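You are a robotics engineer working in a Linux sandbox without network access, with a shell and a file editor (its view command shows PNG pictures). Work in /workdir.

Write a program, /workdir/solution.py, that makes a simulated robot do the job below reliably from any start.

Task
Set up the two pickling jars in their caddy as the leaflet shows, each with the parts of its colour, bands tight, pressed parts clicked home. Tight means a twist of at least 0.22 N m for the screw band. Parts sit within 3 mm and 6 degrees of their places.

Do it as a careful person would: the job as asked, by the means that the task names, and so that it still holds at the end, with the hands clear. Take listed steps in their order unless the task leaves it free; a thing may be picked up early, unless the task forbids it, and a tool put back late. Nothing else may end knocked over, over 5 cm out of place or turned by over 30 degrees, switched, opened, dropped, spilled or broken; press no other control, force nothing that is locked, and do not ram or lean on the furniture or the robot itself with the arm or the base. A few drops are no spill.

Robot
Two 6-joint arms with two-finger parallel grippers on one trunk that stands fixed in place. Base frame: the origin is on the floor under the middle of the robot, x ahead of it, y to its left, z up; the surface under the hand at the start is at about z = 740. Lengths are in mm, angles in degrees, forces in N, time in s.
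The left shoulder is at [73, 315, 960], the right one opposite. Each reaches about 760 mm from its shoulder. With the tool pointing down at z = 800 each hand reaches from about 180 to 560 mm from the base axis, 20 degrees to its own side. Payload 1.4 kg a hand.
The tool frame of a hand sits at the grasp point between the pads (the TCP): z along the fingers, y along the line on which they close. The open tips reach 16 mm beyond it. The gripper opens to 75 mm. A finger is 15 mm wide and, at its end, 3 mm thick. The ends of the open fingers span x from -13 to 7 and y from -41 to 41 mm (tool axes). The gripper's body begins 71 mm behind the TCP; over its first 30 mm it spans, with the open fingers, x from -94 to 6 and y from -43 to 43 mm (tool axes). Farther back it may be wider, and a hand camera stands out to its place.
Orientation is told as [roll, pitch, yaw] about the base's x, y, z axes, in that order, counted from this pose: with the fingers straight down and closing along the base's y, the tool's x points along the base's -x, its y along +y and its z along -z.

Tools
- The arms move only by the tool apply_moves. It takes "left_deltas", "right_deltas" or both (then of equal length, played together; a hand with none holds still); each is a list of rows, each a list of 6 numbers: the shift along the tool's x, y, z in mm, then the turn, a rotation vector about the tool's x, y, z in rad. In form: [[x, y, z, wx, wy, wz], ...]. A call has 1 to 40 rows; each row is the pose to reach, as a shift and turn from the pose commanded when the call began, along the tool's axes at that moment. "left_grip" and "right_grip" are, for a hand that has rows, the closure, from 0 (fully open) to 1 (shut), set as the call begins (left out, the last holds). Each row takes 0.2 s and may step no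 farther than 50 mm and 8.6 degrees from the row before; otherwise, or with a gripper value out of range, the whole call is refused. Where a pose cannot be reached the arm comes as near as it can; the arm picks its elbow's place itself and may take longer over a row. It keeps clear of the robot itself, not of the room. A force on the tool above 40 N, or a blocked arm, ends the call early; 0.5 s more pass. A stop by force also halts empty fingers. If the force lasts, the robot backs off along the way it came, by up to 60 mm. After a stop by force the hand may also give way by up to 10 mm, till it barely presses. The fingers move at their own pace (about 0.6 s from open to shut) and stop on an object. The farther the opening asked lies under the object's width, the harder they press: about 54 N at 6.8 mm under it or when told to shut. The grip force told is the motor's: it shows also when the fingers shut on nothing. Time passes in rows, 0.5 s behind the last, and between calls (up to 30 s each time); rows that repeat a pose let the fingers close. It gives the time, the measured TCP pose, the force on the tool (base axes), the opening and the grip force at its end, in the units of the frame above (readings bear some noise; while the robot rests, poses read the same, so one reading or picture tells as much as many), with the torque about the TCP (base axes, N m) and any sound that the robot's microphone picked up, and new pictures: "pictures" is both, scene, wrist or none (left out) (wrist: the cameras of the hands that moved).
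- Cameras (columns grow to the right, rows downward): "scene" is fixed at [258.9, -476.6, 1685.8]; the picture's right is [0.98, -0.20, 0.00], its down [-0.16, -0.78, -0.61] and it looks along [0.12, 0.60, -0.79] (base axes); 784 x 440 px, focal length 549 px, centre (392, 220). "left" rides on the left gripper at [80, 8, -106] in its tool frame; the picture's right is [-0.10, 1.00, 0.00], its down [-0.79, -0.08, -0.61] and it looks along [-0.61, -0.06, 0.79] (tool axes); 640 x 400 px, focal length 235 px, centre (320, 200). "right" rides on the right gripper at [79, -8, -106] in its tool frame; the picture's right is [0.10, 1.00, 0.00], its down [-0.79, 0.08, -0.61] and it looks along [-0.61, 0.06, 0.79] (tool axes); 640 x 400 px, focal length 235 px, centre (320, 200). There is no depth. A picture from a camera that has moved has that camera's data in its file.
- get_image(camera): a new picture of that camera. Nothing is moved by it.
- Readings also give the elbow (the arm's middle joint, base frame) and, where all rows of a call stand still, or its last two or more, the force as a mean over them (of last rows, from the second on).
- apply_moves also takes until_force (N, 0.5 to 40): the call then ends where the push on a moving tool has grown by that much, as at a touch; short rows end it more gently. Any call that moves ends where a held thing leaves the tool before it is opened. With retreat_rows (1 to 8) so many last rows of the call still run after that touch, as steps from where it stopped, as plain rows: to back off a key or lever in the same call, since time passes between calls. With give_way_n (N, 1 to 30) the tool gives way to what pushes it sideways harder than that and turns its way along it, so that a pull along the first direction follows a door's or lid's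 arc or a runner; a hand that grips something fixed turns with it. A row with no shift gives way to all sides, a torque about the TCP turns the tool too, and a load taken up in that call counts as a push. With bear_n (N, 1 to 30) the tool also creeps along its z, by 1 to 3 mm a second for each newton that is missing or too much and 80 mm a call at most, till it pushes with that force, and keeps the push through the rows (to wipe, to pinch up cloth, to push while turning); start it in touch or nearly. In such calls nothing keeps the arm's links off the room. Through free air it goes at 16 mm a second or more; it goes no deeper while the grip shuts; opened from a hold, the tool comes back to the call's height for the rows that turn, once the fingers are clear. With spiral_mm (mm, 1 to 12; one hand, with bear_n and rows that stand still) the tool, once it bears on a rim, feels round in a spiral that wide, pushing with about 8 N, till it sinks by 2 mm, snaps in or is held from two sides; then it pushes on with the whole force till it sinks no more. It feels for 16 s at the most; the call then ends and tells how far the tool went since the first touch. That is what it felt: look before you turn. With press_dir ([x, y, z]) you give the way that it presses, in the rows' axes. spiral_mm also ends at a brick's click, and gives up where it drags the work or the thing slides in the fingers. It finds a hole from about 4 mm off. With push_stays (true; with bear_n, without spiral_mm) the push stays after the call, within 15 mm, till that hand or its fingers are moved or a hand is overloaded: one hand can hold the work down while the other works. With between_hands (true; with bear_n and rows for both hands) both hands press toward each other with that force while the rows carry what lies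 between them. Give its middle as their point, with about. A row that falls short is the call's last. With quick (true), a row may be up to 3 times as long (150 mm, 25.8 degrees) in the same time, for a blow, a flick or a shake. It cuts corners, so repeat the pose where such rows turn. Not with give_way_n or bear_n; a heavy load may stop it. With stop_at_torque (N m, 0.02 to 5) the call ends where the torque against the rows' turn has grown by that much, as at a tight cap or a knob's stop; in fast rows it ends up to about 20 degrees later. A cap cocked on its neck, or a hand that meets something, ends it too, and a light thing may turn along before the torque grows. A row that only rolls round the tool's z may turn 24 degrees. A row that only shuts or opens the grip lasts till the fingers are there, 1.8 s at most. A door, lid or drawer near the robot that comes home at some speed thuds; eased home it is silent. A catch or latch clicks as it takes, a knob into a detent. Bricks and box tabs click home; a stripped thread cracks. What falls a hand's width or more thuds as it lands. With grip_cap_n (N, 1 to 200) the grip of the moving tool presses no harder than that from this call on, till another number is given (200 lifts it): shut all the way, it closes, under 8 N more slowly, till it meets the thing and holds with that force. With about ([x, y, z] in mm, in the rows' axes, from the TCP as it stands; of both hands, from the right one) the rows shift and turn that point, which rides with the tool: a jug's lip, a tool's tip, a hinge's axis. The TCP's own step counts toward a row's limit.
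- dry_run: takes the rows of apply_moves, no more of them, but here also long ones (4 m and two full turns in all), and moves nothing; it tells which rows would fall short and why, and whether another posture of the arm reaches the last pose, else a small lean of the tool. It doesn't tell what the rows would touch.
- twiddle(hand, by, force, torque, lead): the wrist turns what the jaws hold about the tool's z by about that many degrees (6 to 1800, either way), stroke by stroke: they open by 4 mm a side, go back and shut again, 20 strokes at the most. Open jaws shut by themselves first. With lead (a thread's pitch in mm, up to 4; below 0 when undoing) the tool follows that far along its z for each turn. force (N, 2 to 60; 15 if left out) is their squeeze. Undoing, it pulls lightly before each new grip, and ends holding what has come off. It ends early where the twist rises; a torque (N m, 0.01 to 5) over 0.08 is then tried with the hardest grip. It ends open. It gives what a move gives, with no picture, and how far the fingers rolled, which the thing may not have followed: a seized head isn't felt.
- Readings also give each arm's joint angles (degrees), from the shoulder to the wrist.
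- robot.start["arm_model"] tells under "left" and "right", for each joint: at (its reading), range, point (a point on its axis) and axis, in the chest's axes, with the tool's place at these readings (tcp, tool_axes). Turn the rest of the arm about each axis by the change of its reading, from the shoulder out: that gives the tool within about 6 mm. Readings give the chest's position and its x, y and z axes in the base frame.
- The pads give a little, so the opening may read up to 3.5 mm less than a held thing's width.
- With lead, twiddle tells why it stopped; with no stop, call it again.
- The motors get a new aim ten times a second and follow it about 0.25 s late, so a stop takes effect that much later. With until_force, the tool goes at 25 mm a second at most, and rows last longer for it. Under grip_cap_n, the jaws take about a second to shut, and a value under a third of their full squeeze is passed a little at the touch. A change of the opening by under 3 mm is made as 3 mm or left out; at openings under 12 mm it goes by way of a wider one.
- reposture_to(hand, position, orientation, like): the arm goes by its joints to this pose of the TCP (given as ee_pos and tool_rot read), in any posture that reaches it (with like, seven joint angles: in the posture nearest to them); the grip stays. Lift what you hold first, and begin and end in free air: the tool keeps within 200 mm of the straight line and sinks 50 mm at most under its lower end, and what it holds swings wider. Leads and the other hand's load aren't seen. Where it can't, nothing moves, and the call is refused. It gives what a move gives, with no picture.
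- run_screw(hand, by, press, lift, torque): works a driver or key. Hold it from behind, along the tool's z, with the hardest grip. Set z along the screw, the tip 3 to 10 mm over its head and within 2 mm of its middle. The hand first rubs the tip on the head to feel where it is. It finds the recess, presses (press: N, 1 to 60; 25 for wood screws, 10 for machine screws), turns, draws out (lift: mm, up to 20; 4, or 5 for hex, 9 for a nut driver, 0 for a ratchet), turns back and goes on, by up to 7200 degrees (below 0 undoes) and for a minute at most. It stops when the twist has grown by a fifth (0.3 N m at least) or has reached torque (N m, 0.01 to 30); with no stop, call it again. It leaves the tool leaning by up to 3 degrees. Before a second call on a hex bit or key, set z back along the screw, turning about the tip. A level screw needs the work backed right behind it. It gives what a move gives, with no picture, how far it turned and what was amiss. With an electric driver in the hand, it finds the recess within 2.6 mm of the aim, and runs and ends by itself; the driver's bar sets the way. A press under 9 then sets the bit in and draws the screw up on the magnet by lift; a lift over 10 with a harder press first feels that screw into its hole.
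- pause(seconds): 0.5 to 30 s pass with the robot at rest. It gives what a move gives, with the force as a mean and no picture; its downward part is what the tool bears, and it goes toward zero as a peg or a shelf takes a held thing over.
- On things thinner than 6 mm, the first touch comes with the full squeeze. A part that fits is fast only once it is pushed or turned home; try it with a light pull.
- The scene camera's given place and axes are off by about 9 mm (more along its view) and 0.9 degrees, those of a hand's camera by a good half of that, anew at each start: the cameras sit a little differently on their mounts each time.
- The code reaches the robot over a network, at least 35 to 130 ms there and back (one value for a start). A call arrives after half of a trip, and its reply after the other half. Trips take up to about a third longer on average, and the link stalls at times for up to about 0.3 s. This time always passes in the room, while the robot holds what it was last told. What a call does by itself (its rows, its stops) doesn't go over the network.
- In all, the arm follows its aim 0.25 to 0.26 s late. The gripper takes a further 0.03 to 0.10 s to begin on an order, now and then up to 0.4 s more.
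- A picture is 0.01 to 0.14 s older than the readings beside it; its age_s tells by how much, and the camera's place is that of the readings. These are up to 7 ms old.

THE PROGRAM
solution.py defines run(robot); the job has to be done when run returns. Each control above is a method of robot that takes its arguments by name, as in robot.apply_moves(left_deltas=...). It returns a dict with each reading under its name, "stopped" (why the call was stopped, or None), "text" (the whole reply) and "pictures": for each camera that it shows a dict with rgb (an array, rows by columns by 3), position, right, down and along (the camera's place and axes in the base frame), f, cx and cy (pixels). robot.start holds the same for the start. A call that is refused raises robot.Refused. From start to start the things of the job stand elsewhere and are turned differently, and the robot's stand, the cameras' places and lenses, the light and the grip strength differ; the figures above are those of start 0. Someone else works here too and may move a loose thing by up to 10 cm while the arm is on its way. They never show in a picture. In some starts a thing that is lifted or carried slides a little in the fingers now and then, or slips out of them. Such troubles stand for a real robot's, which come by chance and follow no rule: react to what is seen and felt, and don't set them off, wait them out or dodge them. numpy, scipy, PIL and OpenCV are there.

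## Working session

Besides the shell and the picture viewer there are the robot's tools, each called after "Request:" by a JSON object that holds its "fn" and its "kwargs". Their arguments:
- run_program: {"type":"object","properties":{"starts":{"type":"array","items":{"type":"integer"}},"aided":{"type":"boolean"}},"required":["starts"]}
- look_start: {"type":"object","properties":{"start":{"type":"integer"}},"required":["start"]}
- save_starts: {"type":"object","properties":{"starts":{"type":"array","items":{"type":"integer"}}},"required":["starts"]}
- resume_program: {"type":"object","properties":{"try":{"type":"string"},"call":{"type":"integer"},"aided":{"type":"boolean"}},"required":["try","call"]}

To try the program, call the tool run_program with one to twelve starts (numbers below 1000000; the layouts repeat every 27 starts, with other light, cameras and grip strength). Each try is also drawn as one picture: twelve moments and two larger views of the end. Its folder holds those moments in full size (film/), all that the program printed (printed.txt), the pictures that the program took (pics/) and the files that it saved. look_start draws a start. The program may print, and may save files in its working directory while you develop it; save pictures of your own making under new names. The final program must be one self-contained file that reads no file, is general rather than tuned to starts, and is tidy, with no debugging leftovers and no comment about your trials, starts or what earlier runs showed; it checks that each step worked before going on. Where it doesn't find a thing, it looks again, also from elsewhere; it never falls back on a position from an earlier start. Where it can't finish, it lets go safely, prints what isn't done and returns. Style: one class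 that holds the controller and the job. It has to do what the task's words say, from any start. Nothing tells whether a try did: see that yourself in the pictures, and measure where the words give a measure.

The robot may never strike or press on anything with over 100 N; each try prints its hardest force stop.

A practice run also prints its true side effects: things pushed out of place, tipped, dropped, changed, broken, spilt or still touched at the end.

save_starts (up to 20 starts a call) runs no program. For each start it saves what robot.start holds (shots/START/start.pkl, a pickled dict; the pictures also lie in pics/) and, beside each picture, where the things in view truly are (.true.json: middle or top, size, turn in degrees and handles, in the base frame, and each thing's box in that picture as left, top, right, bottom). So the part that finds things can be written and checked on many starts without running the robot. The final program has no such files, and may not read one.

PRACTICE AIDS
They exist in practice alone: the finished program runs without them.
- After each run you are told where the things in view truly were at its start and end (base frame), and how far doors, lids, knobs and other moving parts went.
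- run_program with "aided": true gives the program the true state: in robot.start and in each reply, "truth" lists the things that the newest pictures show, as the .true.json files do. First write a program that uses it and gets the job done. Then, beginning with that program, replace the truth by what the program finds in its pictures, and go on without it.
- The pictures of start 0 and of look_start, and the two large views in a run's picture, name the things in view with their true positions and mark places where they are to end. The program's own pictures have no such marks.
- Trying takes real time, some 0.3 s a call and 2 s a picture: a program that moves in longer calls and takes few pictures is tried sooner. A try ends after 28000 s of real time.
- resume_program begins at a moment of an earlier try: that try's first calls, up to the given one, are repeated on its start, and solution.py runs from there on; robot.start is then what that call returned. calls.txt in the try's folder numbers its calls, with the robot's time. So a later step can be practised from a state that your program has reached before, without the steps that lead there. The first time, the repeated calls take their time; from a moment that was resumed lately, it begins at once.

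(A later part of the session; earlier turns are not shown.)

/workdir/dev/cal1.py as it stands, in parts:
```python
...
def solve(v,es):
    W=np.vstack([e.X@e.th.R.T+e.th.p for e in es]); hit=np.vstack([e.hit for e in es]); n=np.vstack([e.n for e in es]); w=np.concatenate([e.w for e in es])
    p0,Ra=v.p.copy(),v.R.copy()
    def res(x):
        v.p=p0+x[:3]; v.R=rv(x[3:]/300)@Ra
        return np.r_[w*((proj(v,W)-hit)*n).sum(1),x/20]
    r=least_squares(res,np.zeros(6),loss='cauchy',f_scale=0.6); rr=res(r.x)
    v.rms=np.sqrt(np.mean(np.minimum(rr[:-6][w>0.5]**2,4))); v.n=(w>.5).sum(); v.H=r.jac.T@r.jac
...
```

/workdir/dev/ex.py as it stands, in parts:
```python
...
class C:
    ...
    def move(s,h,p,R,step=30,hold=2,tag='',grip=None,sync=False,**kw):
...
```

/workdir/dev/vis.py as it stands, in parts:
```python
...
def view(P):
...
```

View /workdir/v/a.png

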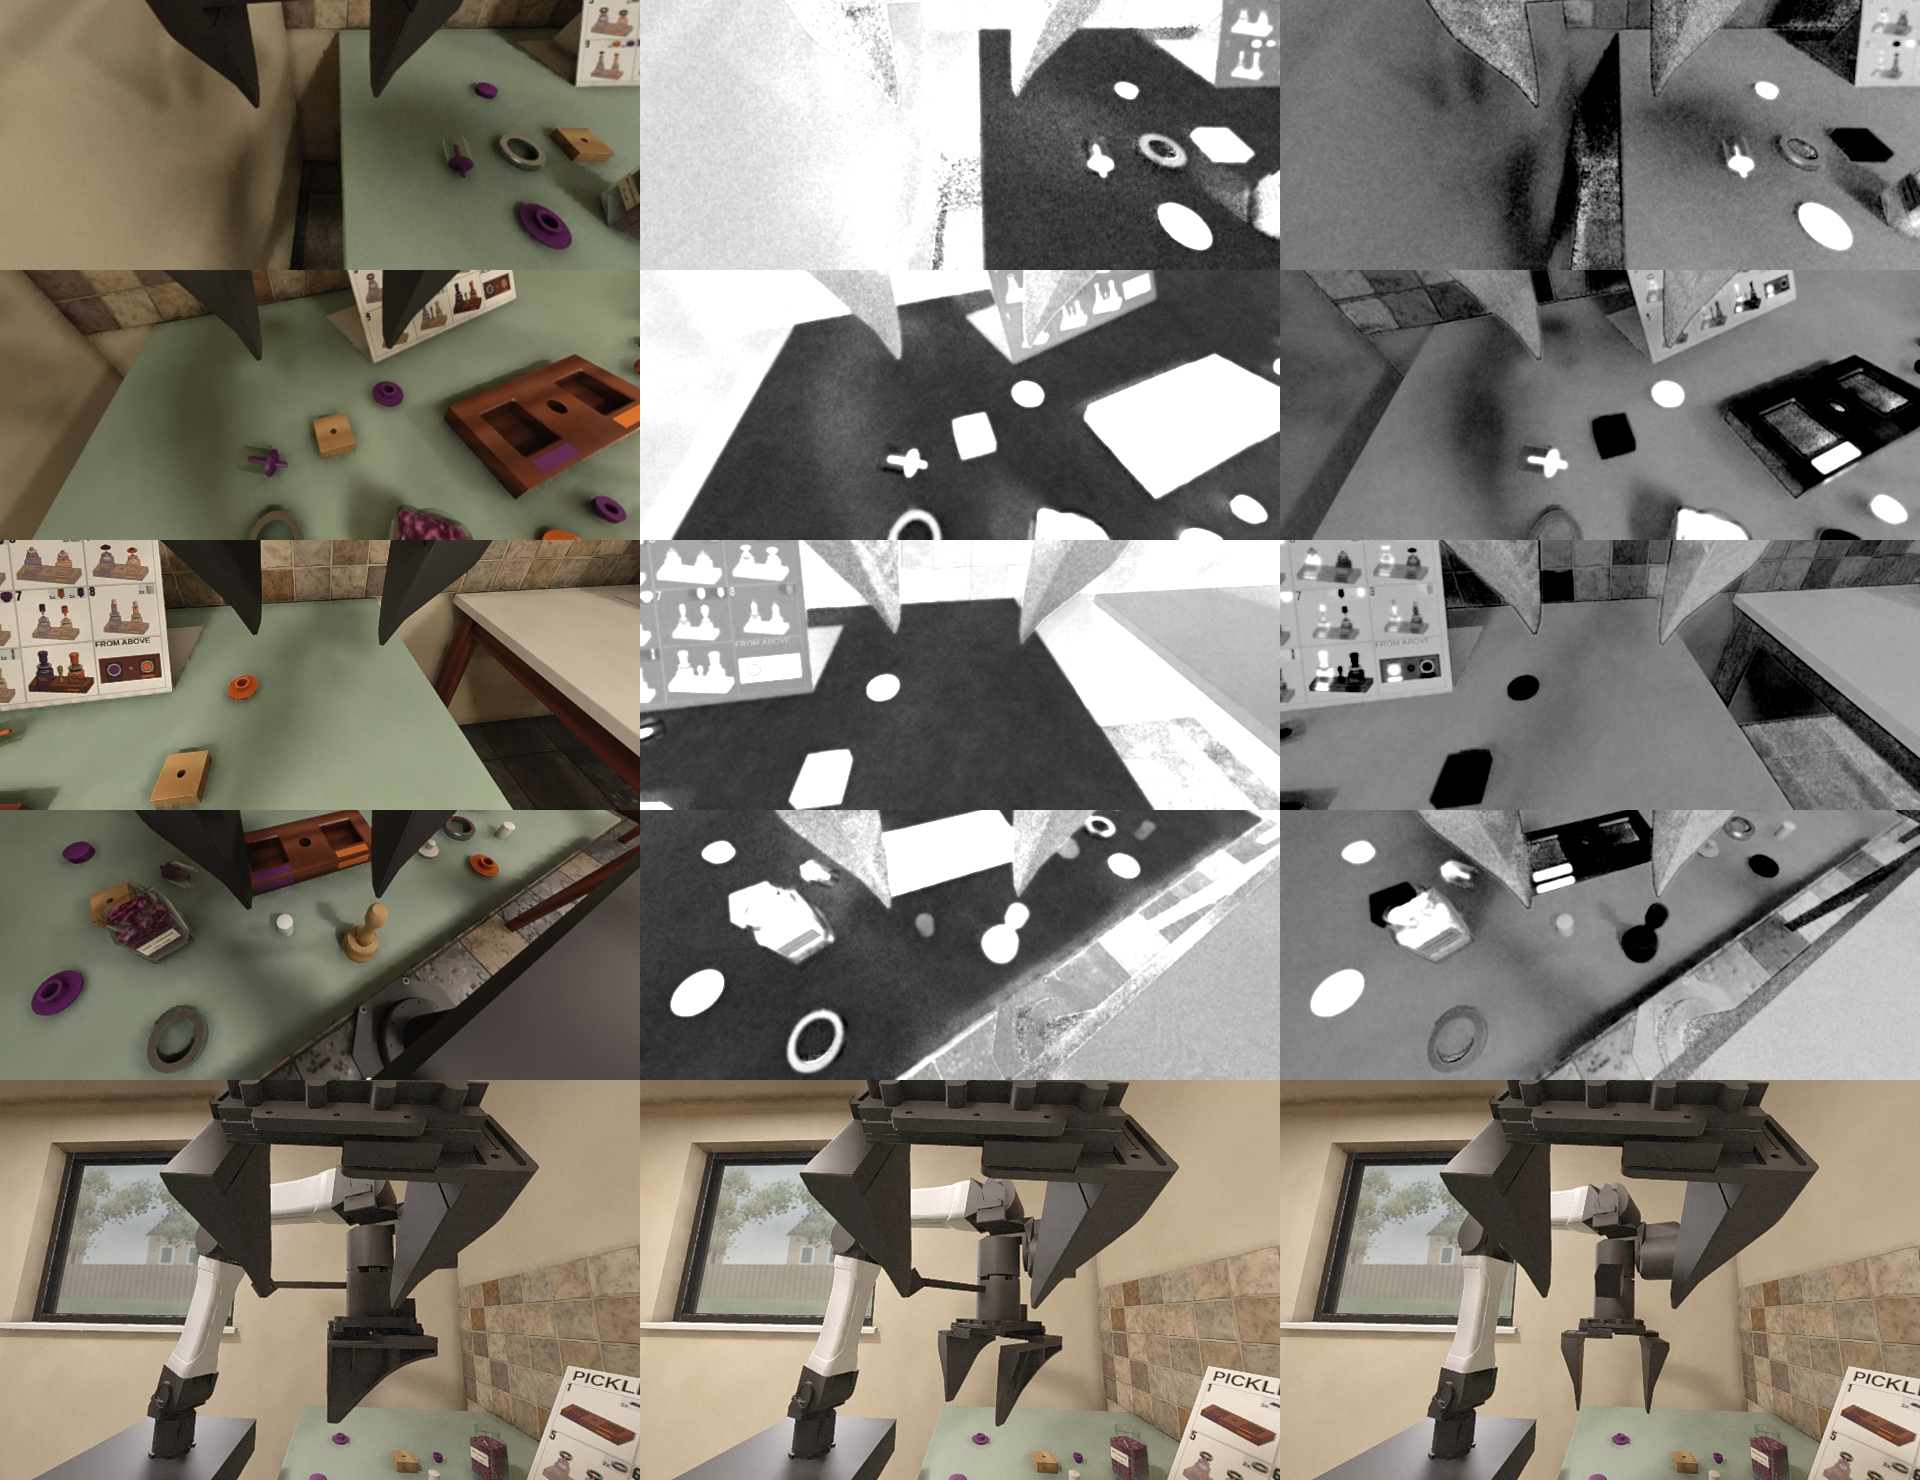

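```bash
mkdir -p /workdir/src; cd /workdir/src; cat > a_head.py <<'E'
"""Sets up the two pickling jars in their caddy, step by step as the leaflet shows.

One Kalman filter holds the pose of every thing together with the errors of both arms and their
cameras; each hand picture updates it by fitting the outlines of the things' shapes to the edges.
Grasps, places to hand things over and paths are searched anew from that model before each move.
The arms are soft, so a push is commanded as the joint offsets that yield the wanted force.
Lengths are in mm, angles in rad unless they are given to np.radians, forces in N.
"""
from itertools import product
from types import SimpleNamespace as Record

import cv2
import numpy as np
from scipy.spatial.transform import Rotation

cv2.setNumThreads(1)

TABLE = 740.0
UP = np.array([0.0, 0.0, 1.0])
DOWN = np.diag([-1.0, 1.0, -1.0])


# ---------------------------------------------------------------- poses

def frame(p=(0, 0, 0), R=np.eye(3)):
    p, R = np.asarray(p, float), np.asarray(R, float)
    T = np.zeros(np.broadcast_shapes(p.shape[:-1], R.shape[:-2]) + (4, 4))
    T[..., :3, :3], T[..., :3, 3], T[..., 3, 3] = R, p, 1
    return T


def spin(axis, angle):
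    c, s = np.cos(angle), np.sin(angle)
    i, j = (axis + 1) % 3, (axis + 2) % 3
    R = np.zeros(np.shape(angle) + (3, 3))
    R[..., axis, axis], R[..., i, i], R[..., j, j], R[..., i, j], R[..., j, i] = 1, c, c, -s, s
    return R


def inverse(T):
    R = np.swapaxes(T[..., :3, :3], -1, -2)
    return frame(-(R @ T[..., :3, 3:])[..., 0], R)


def apply(T, points):
    return points @ np.swapaxes(T[..., :3, :3], -1, -2) + T[..., None, :3, 3]


def step_to_pose(step):
    return frame(step[..., :3], Rotation.from_rotvec(step[..., 3:]).as_matrix())


def pose_to_step(T):
    return np.concatenate([T[..., :3, 3], Rotation.from_matrix(T[..., :3, :3]).as_rotvec()], -1)


def adjoint(T):
    R = T[:3, :3]
    return np.block([[R, np.cross(T[:3, 3], R.T).T], [np.zeros((3, 3)), R]])


def heading(v):
    return np.arctan2(v[..., 1], v[..., 0])


def wrapped(angle):
    return (angle + np.pi) % (2 * np.pi) - np.pi


def length(v):
    return np.linalg.norm(v, axis=-1)


def ramp(x, low, high):
    return np.clip((x - low) / (high - low), 0, 1)


def doubt(shift, turn):
    """Covariance of a pose from its spreads in mm and degrees."""
    return np.diag(np.r_[np.broadcast_to(shift, 3), np.radians(np.broadcast_to(turn, 3))] ** 2)


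# ---------------------------------------------------------------- arms

JOINTS = [0, 1, 3, 4, 5, 6]
AXES = [2, 1, 1, 1, 0, 2]
REST = np.radians([0, 0, 90, 90, 90, 0])
STIFFNESS = np.array([80.0, 80.0, 80.0, 10.0, 10.0, 10.0])
FRICTION = np.radians([0.19, 0.6, 0.41, 0.3, 0.36, 0.34])
# Spread of the joints' reading errors: offset, drift, play under load, flex per N m, backlash.
JOINT_DOUBT = np.radians([[1.5, 1.5, 1.5, 4.0, 2.0, 2.0],
                          [0.07, 0.04, 0.05, 0.12, 0.12, 0.1],
                          [0.0, 0.0, 0.0, 0.4, 0.25, 0.0],
                          [0.03, 0.05, 0.15, 0.6, 0.4, 0.0],
                          [0.15, 0.03, 0.03, 0.05, 0.08, 0.1]])


def arm_geometry(model, chest):
    """Joint centres, signs and limits, with the angles counted from the posture REST."""
    points = np.array(model["point"])[JOINTS] + chest
    axes = np.array(model["axis"])[JOINTS]
    tcp = np.array(model["tcp"]) + chest
    back = REST - np.radians(model["at"])[JOINTS]
    for i in range(6):
        R = Rotation.from_rotvec(axes[i] * back[i]).as_matrix()
        points[i + 1:] = (points[i + 1:] - points[i]) @ R.T + points[i]
        axes[i + 1:] = axes[i + 1:] @ R.T
        tcp = R @ (tcp - points[i]) + points[i]
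    points = points.round()
    points[4] = points[5] = points[5, 0], points[5, 1], points[4, 2]
    sign = np.sign(axes[range(6), AXES])
    limits = sign[:, None] * (np.radians(model["range"])[JOINTS] - REST[:, None])
    return Record(points=points, tcp=tcp, sign=sign, limits=np.sort(limits, axis=1))


def links(geometry, q):
    """Poses of the six joints and of the tool."""
    T, poses = np.eye(4), []
    for i, offset in enumerate(np.diff(geometry.points, axis=0, prepend=0)):
        T = T @ frame(offset, spin(AXES[i], q[..., i]))
        poses.append(T)
    return np.stack(poses + [T @ frame(geometry.tcp - geometry.points[5], DOWN)], axis=-3)


def tool_at(geometry, q):
    return links(geometry, q)[..., 6, :, :]


def joints_for(geometry, T):
    """Inverse kinematics; a pose out of reach yields a straight elbow, beyond that joint's limit."""
    R = T[..., :3, :3] @ DOWN
    wrist = T[..., :3, 3] - R @ (geometry.tcp - geometry.points[5]) - geometry.points[0]
    swing = heading(wrist)
    M = spin(2, -swing) @ R
    lean = np.arctan2(M[..., 0, 2], M[..., 2, 2])
    stub, upper, fore, drop = np.diff(geometry.points[:5], axis=0) @ [1, 0, 1j]
    reach = length(wrist[..., :2]) + 1j * wrist[..., 2] - stub - drop * np.exp(-1j * lean)
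    cosine = (abs(reach) ** 2 - abs(upper) ** 2 - abs(fore) ** 2) / (2 * abs(upper * fore))
    elbow = np.arccos(np.clip(cosine, -1, 1)) + np.angle(fore / upper)
    shoulder = np.angle((upper + fore * np.exp(-1j * elbow)) / reach)
    elbow = np.where(cosine < 1, elbow, -np.pi)
    return np.stack([swing, shoulder, elbow, wrapped(lean - shoulder - elbow),
                     -np.arcsin(np.clip(M[..., 1, 2], -1, 1)), np.arctan2(M[..., 1, 0], M[..., 1, 1])], -1)


def joint_axes(poses):
    return np.stack([poses[..., i, :3, axis] for i, axis in enumerate(AXES)], axis=-2)


def torques(poses, point, force):
    """Joint torques (N m) of a force that acts at a point of the last link."""
    lever = (point[..., None, :] - poses[..., :6, :3, 3]) / 1000
    return (np.cross(lever, np.asarray(force)[..., None, :]) * joint_axes(poses)).sum(-1)


def gravity_torques(poses):
    P = poses[..., :3, 3]
    hand = (poses[..., 6, :, :] @ [-44, 0, -100, 1])[..., :3]
    centres = [(P[..., i, :] + P[..., i + 1, :]) / 2 for i in (1, 2, 3)] + [P[..., 5, :], hand]
    return sum(torques(poses, centre, -9.81 * mass * UP) * (np.arange(6) <= i + 1)
               for i, (centre, mass) in enumerate(zip(centres, (1.4, 1.0, 0.45, 0.4, 0.7))))


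def error_terms(geometry, q, load, slack):
    """What each row of JOINT_DOUBT is multiplied by, at a posture and a load on the tool."""
    poses = links(geometry, q)
    torque = gravity_torques(poses) + torques(poses, poses[..., 6, :3, 3], load)
    return np.stack(np.broadcast_arrays(1.0, 1.0, np.tanh(torque / 0.1), torque, slack), axis=-2)

E
cat > b_shapes.py <<'E'

# ---------------------------------------------------------------- shapes

def solid(profile, core=(0, 0), at=(0, 0), hole=False):
    """A rectangle of half sizes core, grown by the radius that the profile gives for each height."""
    r, z = np.array(profile, float).T
    return Record(r=r, z=z, rising=z + 1e-4 * np.arange(len(z)), core=np.array(core, float),
                  at=np.array(at, float), hole=hole)


def shape(solids, lines=(), tinted=None, hull=None, **rest):
    """Opaque solids, lines drawn on them, the part that shows its colour and the room it takes."""
    hull = hull or [s for s in solids if not s.hole]
    height = max(s.z[-1] for s in hull)
    radius = max(length(s.core) + s.r.max() for s in hull)
    return Record(solids=solids, lines=[np.array(line, float) for line in lines], hull=hull,
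                  tinted=tinted or [s for s in solids if not s.hole], height=height, radius=radius,
                  middle=UP * height / 2, bound=np.hypot(radius, height / 2), **rest)


def rectangle(centre, u, v):
    return [np.add(centre, np.multiply(u, a) + np.multiply(v, b))
            for a, b in ((-1, -1), (1, -1), (1, 1), (-1, 1), (-1, -1))]


POCKETS = {"purple": -68.0, "orange": 68.0}
TAG_Y = -43.7
LABEL = np.array([0, -29.0, 50.0])
LEAFLET = np.array([[0, 207.5, 0], [0, -207.5, 0], [153, -207.5, 250], [153, 207.5, 250]])
FINGER = np.array([[6, 62.6, -52], [6, 45.4, -11.6], [5.6, 40.7, 16.1], [5.6, 38, 16.1],
                   [-7.4, 37.6, 14.6], [-47, 39.5, -31]])

SHAPES = {
    "caddy": shape(
        [solid([(0, 0), (0, 34)], (125, 55)), solid([(10.4, 10), (10.4, 34)], hole=True)]
        + [solid([(2, 10), (2, 32), (4, 34)], (28, 28), (x, 0), hole=True) for x in POCKETS.values()],
        [rectangle((x, TAG_Y, 34), (28.4, 0, 0), (0, 6.9, 0)) for x in POCKETS.values()], turns=2),
    "jar": shape(
        [solid([(4, 5.8), (4, 76)], (21.5, 21.5))], [rectangle(LABEL, (22, 0, 0), (0, 0, 13))],
        hull=[solid([(4, 0), (4, 85)], (25, 25)), solid([(25, 85), (25, 102)])], turns=4),
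    "weight": shape([solid([(18.8, 0), (20, 2), (20, 8.7), (6.8, 8.7), (6.8, 25.6), (4.8, 27.5)])], turns=0),
    "lid": shape([solid([(19.5, 0), (21, 4.8), (25, 4.8), (25, 7.3), (11.9, 7.3), (11.9, 18)]),
                  solid([(7, -1), (7, 16), (8.2, 18)], hole=True)], turns=0),
    "band": shape([solid([(29, 0), (29, 12.7), (28, 15)]),
                   solid([(25.5, -1), (25.5, 13), (20.3, 13), (20.3, 15)], hole=True)],
                  tinted=[solid([(29, 13), (28, 15)]), solid([(20.3, 14)], hole=True)], turns=0),
    "grommet": shape([solid([(5.4, 0), (7, 2), (7, 8.8), (11, 8.8), (11, 17)]),
                      solid([(3.7, -1), (3.7, 16), (4.7, 17)], hole=True)], turns=0),
    "airlock": shape([solid([(2.4, 0), (3.4, 1), (3.4, 13), (7.3, 13), (16.5, 18.3), (16.5, 21.9),
                             (4.1, 21.9), (4.1, 49.3)])],
                     hull=[solid([(3.4, 0), (3.4, 13), (16.5, 18), (16.5, 60)])], turns=0),
    "bell": shape([solid([(11, 0), (11, 28.8), (6, 30)])], turns=0),
    "cap": shape([solid([(19.5, 0), (19.5, 12.4), (10, 14)])], turns=0),
    "tamper": shape([solid([(10, 0), (10, 32), (6.9, 46), (6.9, 70), (11, 81), (11, 98), (7, 104)])], turns=0),
    "holder": shape([solid([(24, 0), (24, 11), (17.6, 39.6)]),
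                     solid([(11.5, 11), (11.5, 39.6)], hole=True)], turns=0),
    "block": shape([solid([(0, 0), (0, 21.5)], (24, 24)), solid([(3.9, 5), (3.9, 21.5)], hole=True)], turns=4),
    "fingers": Record(solids=[], lines=[FINGER, FINGER * [1, -1, 1]], middle=np.zeros(3), bound=60),
}


def radial(s, P):
    d = np.abs(P[..., :2] - s.at) - s.core
    x, y = d[..., 0], d[..., 1]
    return np.hypot(np.maximum(x, 0), np.maximum(y, 0)) + np.minimum(np.maximum(x, y), 0)


def inside(solids, P, skin=0.15):
    result, z = np.zeros(P.shape[:-1], bool), P[..., 2]
    for s in solids:
        beyond = radial(s, P) - np.interp(z, s.rising, s.r)
        if s.hole:
            result &= (beyond > skin) | (z < s.z[0] - skin)
        else:
            result |= (beyond < -skin) & (z > s.z[0] + skin) & (z < s.z[-1] - skin)
    return result


def ring(s, i, count=24):
    angle = (np.arange(count) + 0.5) * 2 * np.pi / count
    way = np.c_[np.cos(angle), np.sin(angle)]
    return np.c_[s.at + s.core * np.sign(way) + s.r[i] * way, np.full(count, s.z[i])]


def outline(form, eye, spacing):
    """Points and tangents along the creases of a shape and along its limbs as seen from eye."""
    points, tangents = [], []
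    segments = [pair for line in form.lines for pair in zip(line[:-1], line[1:])]
    for s in form.solids:
        for i, (r, z) in enumerate(zip(s.r, s.z)):
            if z >= 0 and s.core.any():
                for k, side in product((0, 1), (-1, 1)):
                    along, across = np.eye(3)[k], np.eye(3)[1 - k]
                    middle = np.r_[s.at, z] + side * (s.core[1 - k] + r) * across
                    segments.append((middle - s.core[k] * along, middle + s.core[k] * along))
            elif z >= 0:
                points.append(ring(s, i, int(np.clip(2 * np.pi * r / spacing, 10, 72))))
                tangents.append(np.cross(UP, points[-1] - np.r_[s.at, 0]))
            if s.hole or i == 0 or z - s.z[i - 1] < 2.5:
                continue
            if s.core.any():
                ways = [np.array(corner) / np.sqrt(2) for corner in product((-1, 1), (-1, 1))
                        if r == 0 or np.sum(corner * eye[:2] > s.core) == 1]
            else:
                slope = (r - s.r[i - 1]) / (z - s.z[i - 1])
                cosine = (r + slope * (eye[2] - z)) / (length(eye[:2]) + 1e-6)
                angles = heading(eye) + np.arccos(cosine) * np.array([-1, 1]) if abs(cosine) < 1 else []
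                ways = [np.array([np.cos(angle), np.sin(angle)]) for angle in angles]
            segments += [[np.r_[s.core * np.sign(way) + s.r[j] * way, s.z[j]] for j in (i - 1, i)] for way in ways]
    for start, end in segments:
        count = int(np.clip(length(end - start) / spacing, 1, 40))
        points.append(start + (np.arange(count)[:, None] + 0.5) / count * (end - start))
        tangents.append(np.tile(end - start, (count, 1)))
    tangents = np.vstack(tangents)
    return np.vstack(points), tangents / length(tangents)[:, None]


RAY = np.r_[0.6, 1.2, 2:12:1.5, 12:60:3, 60:260:10]


def hidden(form, points, eye):
    """Which points the shape hides from eye, both given in its own frame."""
    way = (eye - points) / length(eye - points)[:, None]
    nearest = ((form.middle - points) * way).sum(1)
    passing = (length(points + nearest[:, None] * way - form.middle) < form.bound) & (nearest > -form.bound)
    steps = np.maximum(nearest[passing] - form.bound, 0)[:, None] + RAY[RAY < 2 * form.bound]
    result = np.zeros(len(points), bool)
    result[passing] = inside(form.solids, points[passing, None] + steps[..., None] * way[passing, None]).any(1)
    return result

E
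cat > c_vision.py <<'E'

# ---------------------------------------------------------------- pictures

# How far a pixel is of a colour, from its log red/green, log blue/green and log brightness,
# each counted from that of the table.
TINTS = {
    "table": lambda r, b, l: ramp(r, 0.06, 0.03) * ramp(b, 0.15, 0.08),
    "purple": lambda r, b, l: ramp(r, 0.2, 0.5) * ramp(b, 0.2, 0.5),
    "orange": lambda r, b, l: ramp(r, 0.3, 0.55) * ramp(b, -0.25, -0.5),
    "cabbage": lambda r, b, l: ramp(r, 0.1, 0.3) * ramp(b, -0.05, 0.1),
    "brown": lambda r, b, l: ramp(r, 0.25, 0.45),
    "wood": lambda r, b, l: ramp(r, 0.1, 0.22) * ramp(r, 0.55, 0.45) * ramp(b, -0.1, -0.22),
    "white": lambda r, b, l: ramp(r, 0.02, 0.06) * ramp(r, 0.28, 0.2) * ramp(b, -0.15, -0.08) * ramp(l, -0.7, -0.4),
    "metal": lambda r, b, l: ramp(r, 0.03, 0.11) * ramp(r, 0.45, 0.35) * ramp(abs(b), 0.3, 0.2),
}


def develop(picture, mask, green):
    """Colour ratios of a picture; green is the table's colour, for a picture that shows little of it."""
    rgb = picture["rgb"].astype(np.float32)
    logs = np.log(cv2.GaussianBlur(rgb, (0, 0), 0.7) + 4)
    ratios = np.dstack([logs[..., 0] - logs[..., 1], logs[..., 2] - logs[..., 1], logs.mean(2)])
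    table = (ratios[..., 0] < green[0] + 0.04) & (abs(ratios[..., 1] - green[1]) < 0.2) & (rgb[..., 1] > 50) & ~mask
    if table.sum() > 4000:
        green = np.median(ratios[table], axis=0)
    ratios -= green
    table &= ratios[..., 0] < 0.035
    small = cv2.resize(np.dstack([ratios * table[..., None], table]).astype(np.float32), None,
                       fx=0.125, fy=0.125, interpolation=cv2.INTER_AREA)
    small = cv2.GaussianBlur(small, (0, 0), 2.5)
    ratios -= cv2.resize(small[..., :3] / (small[..., 3:] + 0.03), mask.shape[::-1])
    return Record(f=picture["f"], centre=np.array([picture["cx"], picture["cy"]]) - 0.5, mask=mask, green=green,
                  ratios=ratios.astype(np.float16), rgb=picture["rgb"], tints={})


def tint(view, colour):
    if colour not in view.tints:
        share = TINTS[colour](*np.moveaxis(view.ratios.astype(np.float32), 2, 0))
        view.tints[colour] = np.uint8(255 * share)
    return view.tints[colour]


def project(view, P):
    return P[..., :2] / np.maximum(P[..., 2:], 5) * view.f + view.centre


def sample(image, uv):
    """Interpolated values at pixels given as rows x columns x 2; zero outside the image."""
    return cv2.remap(image, uv.astype(np.float32), None, cv2.INTER_LINEAR).astype(np.float32)


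def in_sight(view, P, masked=True):
    """Which points, given in the camera's frame, lie in the picture and not behind the gripper."""
    uv = project(view, P)
    size = np.array(view.mask.shape[::-1])
    column, row = np.moveaxis(np.clip(uv, 0, size - 1).astype(int), -1, 0)
    return (P[..., 2] > 20) & ((uv > 4) & (uv < size - 5)).all(-1) & ~(view.mask[row, column] & masked)


def fill(image, uv, value=1):
    corners = cv2.convexHull(np.int32(np.clip(uv, -3000, 3000) * 16))
    cv2.fillConvexPoly(image, corners, value, shift=4)


def silhouette(view, solids, A):
    """The pixels that solids cover when their pose in the camera's frame is A."""
    image = np.zeros(view.mask.shape, np.uint8)
    for s in solids:
        rings = [apply(A, ring(s, i)) for i in range(len(s.r))]
        for pair in zip(rings, rings[1:] or rings):
            if np.vstack(pair)[:, 2].min() > 5:
                fill(image, project(view, np.vstack(pair)), 0 if s.hole else 1)
    return image


def gripper_mask(picture, tool, opening):
    """The pixels that the gripper covers when its pose in the camera's frame is tool."""
    lens = Record(f=picture["f"], centre=np.array([picture["cx"], picture["cy"]]) - 0.5)
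    image = np.zeros(picture["rgb"].shape[:2], np.uint8)
    finger = np.vstack([FINGER, [[7, 64, -68], [-90, 38, -62]]]) + [0, opening / 2 - 37.5, 0]
    body = np.array(list(product((7, -94), (-45, 45), (-62, -100))) + list(product((-15,), (-35, 35), (-150,))))
    for part in (finger[1:6], finger[[0, 1, 5, 6, 7]]):
        for side in (-1, 1):
            fill(image, project(lens, apply(tool, part * [1, side, 1])))
    fill(image, project(lens, apply(tool, body)))
    return cv2.dilate(image, np.ones((7, 7), np.uint8)) > 0


def pixel_rates(view, A, points, tangents):
    """Pixels and normals of outline points, and how far along the normals a step of the pose moves them."""
    P = apply(A, points)
    uv = project(view, P)
    along = project(view, P + 0.1 * tangents @ A[:3, :3].T) - uv
    normal = along[:, ::-1] * [1, -1] / (length(along)[:, None] + 1e-9)
    rate = np.c_[normal, -(normal * P[:, :2]).sum(1) / P[:, 2]] * view.f / P[:, 2:] @ A[:3, :3]
    return uv, normal, np.c_[rate, np.cross(points, rate)]


def colour_steps(share, uv, inward, reach):
    """Offsets along inward to where a colour begins, and how clearly it does."""
    offsets = np.arange(-reach, reach + 0.1, 0.5)
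    profile = sample(share, uv[:, None] + np.arange(-reach - 3, reach + 3.1, 0.5)[:, None] * inward[:, None]) / 255
    total = np.cumsum(profile, axis=1)
    rise = (total[:, 12:] - 2 * total[:, 6:-6] + total[:, :-12]) / 6
    best = (rise * np.exp(-0.5 * (offsets / reach) ** 2)).argmax(1)
    return offsets[best] + 0.25, ramp(rise[np.arange(len(best)), best], 0.15, 0.6)


def edge_steps(view, uv, normal, reach):
    """Offsets along normal to the nearest edge, and how clear it is."""
    offsets = np.arange(-reach - 1.5, reach + 1.6, 0.5)
    line = uv[:, None] + offsets[:, None] * normal[:, None]
    along = (normal[:, ::-1] * [1, -1])[:, None]
    profile = np.sqrt(sum(sample(view.rgb, line + k * along) for k in (-1, 0, 1)) / 3 + 2)
    slope = profile[:, 4:] + profile[:, 3:-1] - profile[:, 1:-3] - profile[:, :-4]
    grey = slope.mean(-1, keepdims=True)
    strength = np.sqrt(grey[..., 0] ** 2 + 4 * ((slope - grey) ** 2).mean(-1)) / 2
    before, here, after, offsets = strength[:, :-2], strength[:, 1:-1], strength[:, 2:], offsets[3:-3]
    score = ((here >= before) & (here >= after)) * np.minimum(here, 1.5) * np.exp(-0.5 * (offsets / (0.6 * reach)) ** 2)
    best = np.arange(len(uv)), score.argmax(1)
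    fine = (before - after)[best] / np.minimum((before - 2 * here + after)[best], -1e-6) / 4
    return offsets[best[1]] + np.clip(fine, -0.25, 0.25), (score[best] > 0) * ramp(here[best], 0.25, 0.85)


def fit(view, form, colour, A, expected, covariance, visible, reach):
    """Fits a shape to the picture, from the pose A on and held toward the expected one.

    Gives the pose, the quadratic form of its fit there, the share of the outline that lies on
    edges and the share that has the right colour inside; None if too little of it is in sight.
    """
    reaches = [round(r) for r in (reach, reach * 0.6, reach * 0.35, 3.0) if 3 <= r <= reach] + [2.0, 1.5, 1.5]
    for turn, reach in enumerate(reaches):
        if turn == 0 or reach == 2:
            eye = inverse(A)[:3, 3]
            points, tangents = outline(form, eye, 3.5 * length(eye - form.middle) / view.f)
            seen = visible(points, A)
            if seen.sum() < 12:
                return None
            points, tangents = points[seen], tangents[seen]
            uv, normal, _ = pixel_rates(view, A, points, tangents)
            side = np.zeros(len(uv))
            if colour:
                cover = sample(255 * silhouette(view, form.tinted, A), uv[:, None] + [[1.5], [-1.5]] * normal[:, None])
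                side = np.round((cover[:, 0] - cover[:, 1]) / 255)
        uv, normal, rates = pixel_rates(view, A, points, tangents)
        if reach > 2 and colour:
            offsets, clear = colour_steps(tint(view, colour), uv, side[:, None] * normal, reach)
            offsets = offsets * side
        else:
            offsets, clear = edge_steps(view, uv, normal, reach)
        done, step = pose_to_step(inverse(expected) @ A), np.zeros(6)
        for scale in (reach, reach / 2, reach / 3):
            weight = clear / (1 + ((offsets - rates @ step) / scale) ** 2) / (0.4 * reach) ** 2
            H, b = rates.T * weight @ rates, rates.T @ (weight * offsets)
            step = covariance @ np.linalg.solve(np.eye(6) + H @ covariance, b + H @ done) - done
        A = A @ step_to_pose(step)
    inner = (uv + 2 * side[:, None] * normal)[side != 0]
    coloured = sample(tint(view, colour), inner[None]).mean() / 255 if len(inner) > 5 else 1.0
    return Record(A=A, H=H, b=b - H @ step, count=len(points), coloured=coloured,
                  support=np.mean(clear * (abs(offsets - rates @ step) < 0.8)))


def on_plane(view, camera, uv, height):
    way = camera[:3, :3] @ np.r_[(uv - view.centre) / view.f, 1]
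    return camera[:3, 3] + way * (height - camera[2, 3]) / min(way[2], -1e-3)


def sightings(view, camera, form, colour, stances, ignored):
    """Poses on the table at which a shape, in one of its stances, covers a patch of its colour."""
    patches = np.uint8((tint(view, colour) > 127) & ~ignored)
    count, labels, boxes, centres = cv2.connectedComponentsWithStats(patches)
    found = []
    for label in range(1, count):
        left, top, width, height, area = boxes[label]
        height_of_middle = TABLE + apply(stances[0], form.middle[None])[0, 2]
        spot = on_plane(view, camera, centres[label], height_of_middle)
        size = 2 * form.bound * view.f / max(apply(inverse(camera), spot[None])[0, 2], 20)
        if area < 25 or length(spot - camera[:3, 3]) > 750 or not 0.3 * size < np.hypot(width, height) < 2.4 * size:
            continue
        corner = np.maximum([left, top] - np.int32(size / 2), 0)
        window = np.s_[corner[1]:top + height + int(size / 2), corner[0]:left + width + int(size / 2)]
        part = Record(f=view.f, centre=view.centre - corner, mask=ignored[window])
        patch, tried = labels[window] == label, []
        for stance in stances:
            place = spot * [1, 1, 0] + TABLE * UP
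            for _ in range(3):
                pose = frame(place) @ stance
                whole = silhouette(part, form.tinted, inverse(camera) @ pose) > 0
                cover = whole & ~part.mask
                if not cover.any():
                    break
                middle = np.argwhere(cover).mean(0)[::-1]
                place = place + spot - on_plane(part, camera, middle, height_of_middle)
            else:
                hit = (cover & patch).sum()
                overlap = hit / (cover.sum() + area - hit)
                shown = cover.sum() / whole.sum() * in_sight(view, apply(inverse(camera) @ pose, ring(
                    solid([(form.radius, form.height / 2)]), 0)), False).mean()
                tried.append(Record(pose=pose, overlap=overlap, shown=shown, area=area))
        best = max(tried, key=lambda t: t.overlap, default=None)
        if best and best.overlap > 0.5 and best.shown > 0.5:
            found.append(best)
    return found

E
```

```text
(no output)
```

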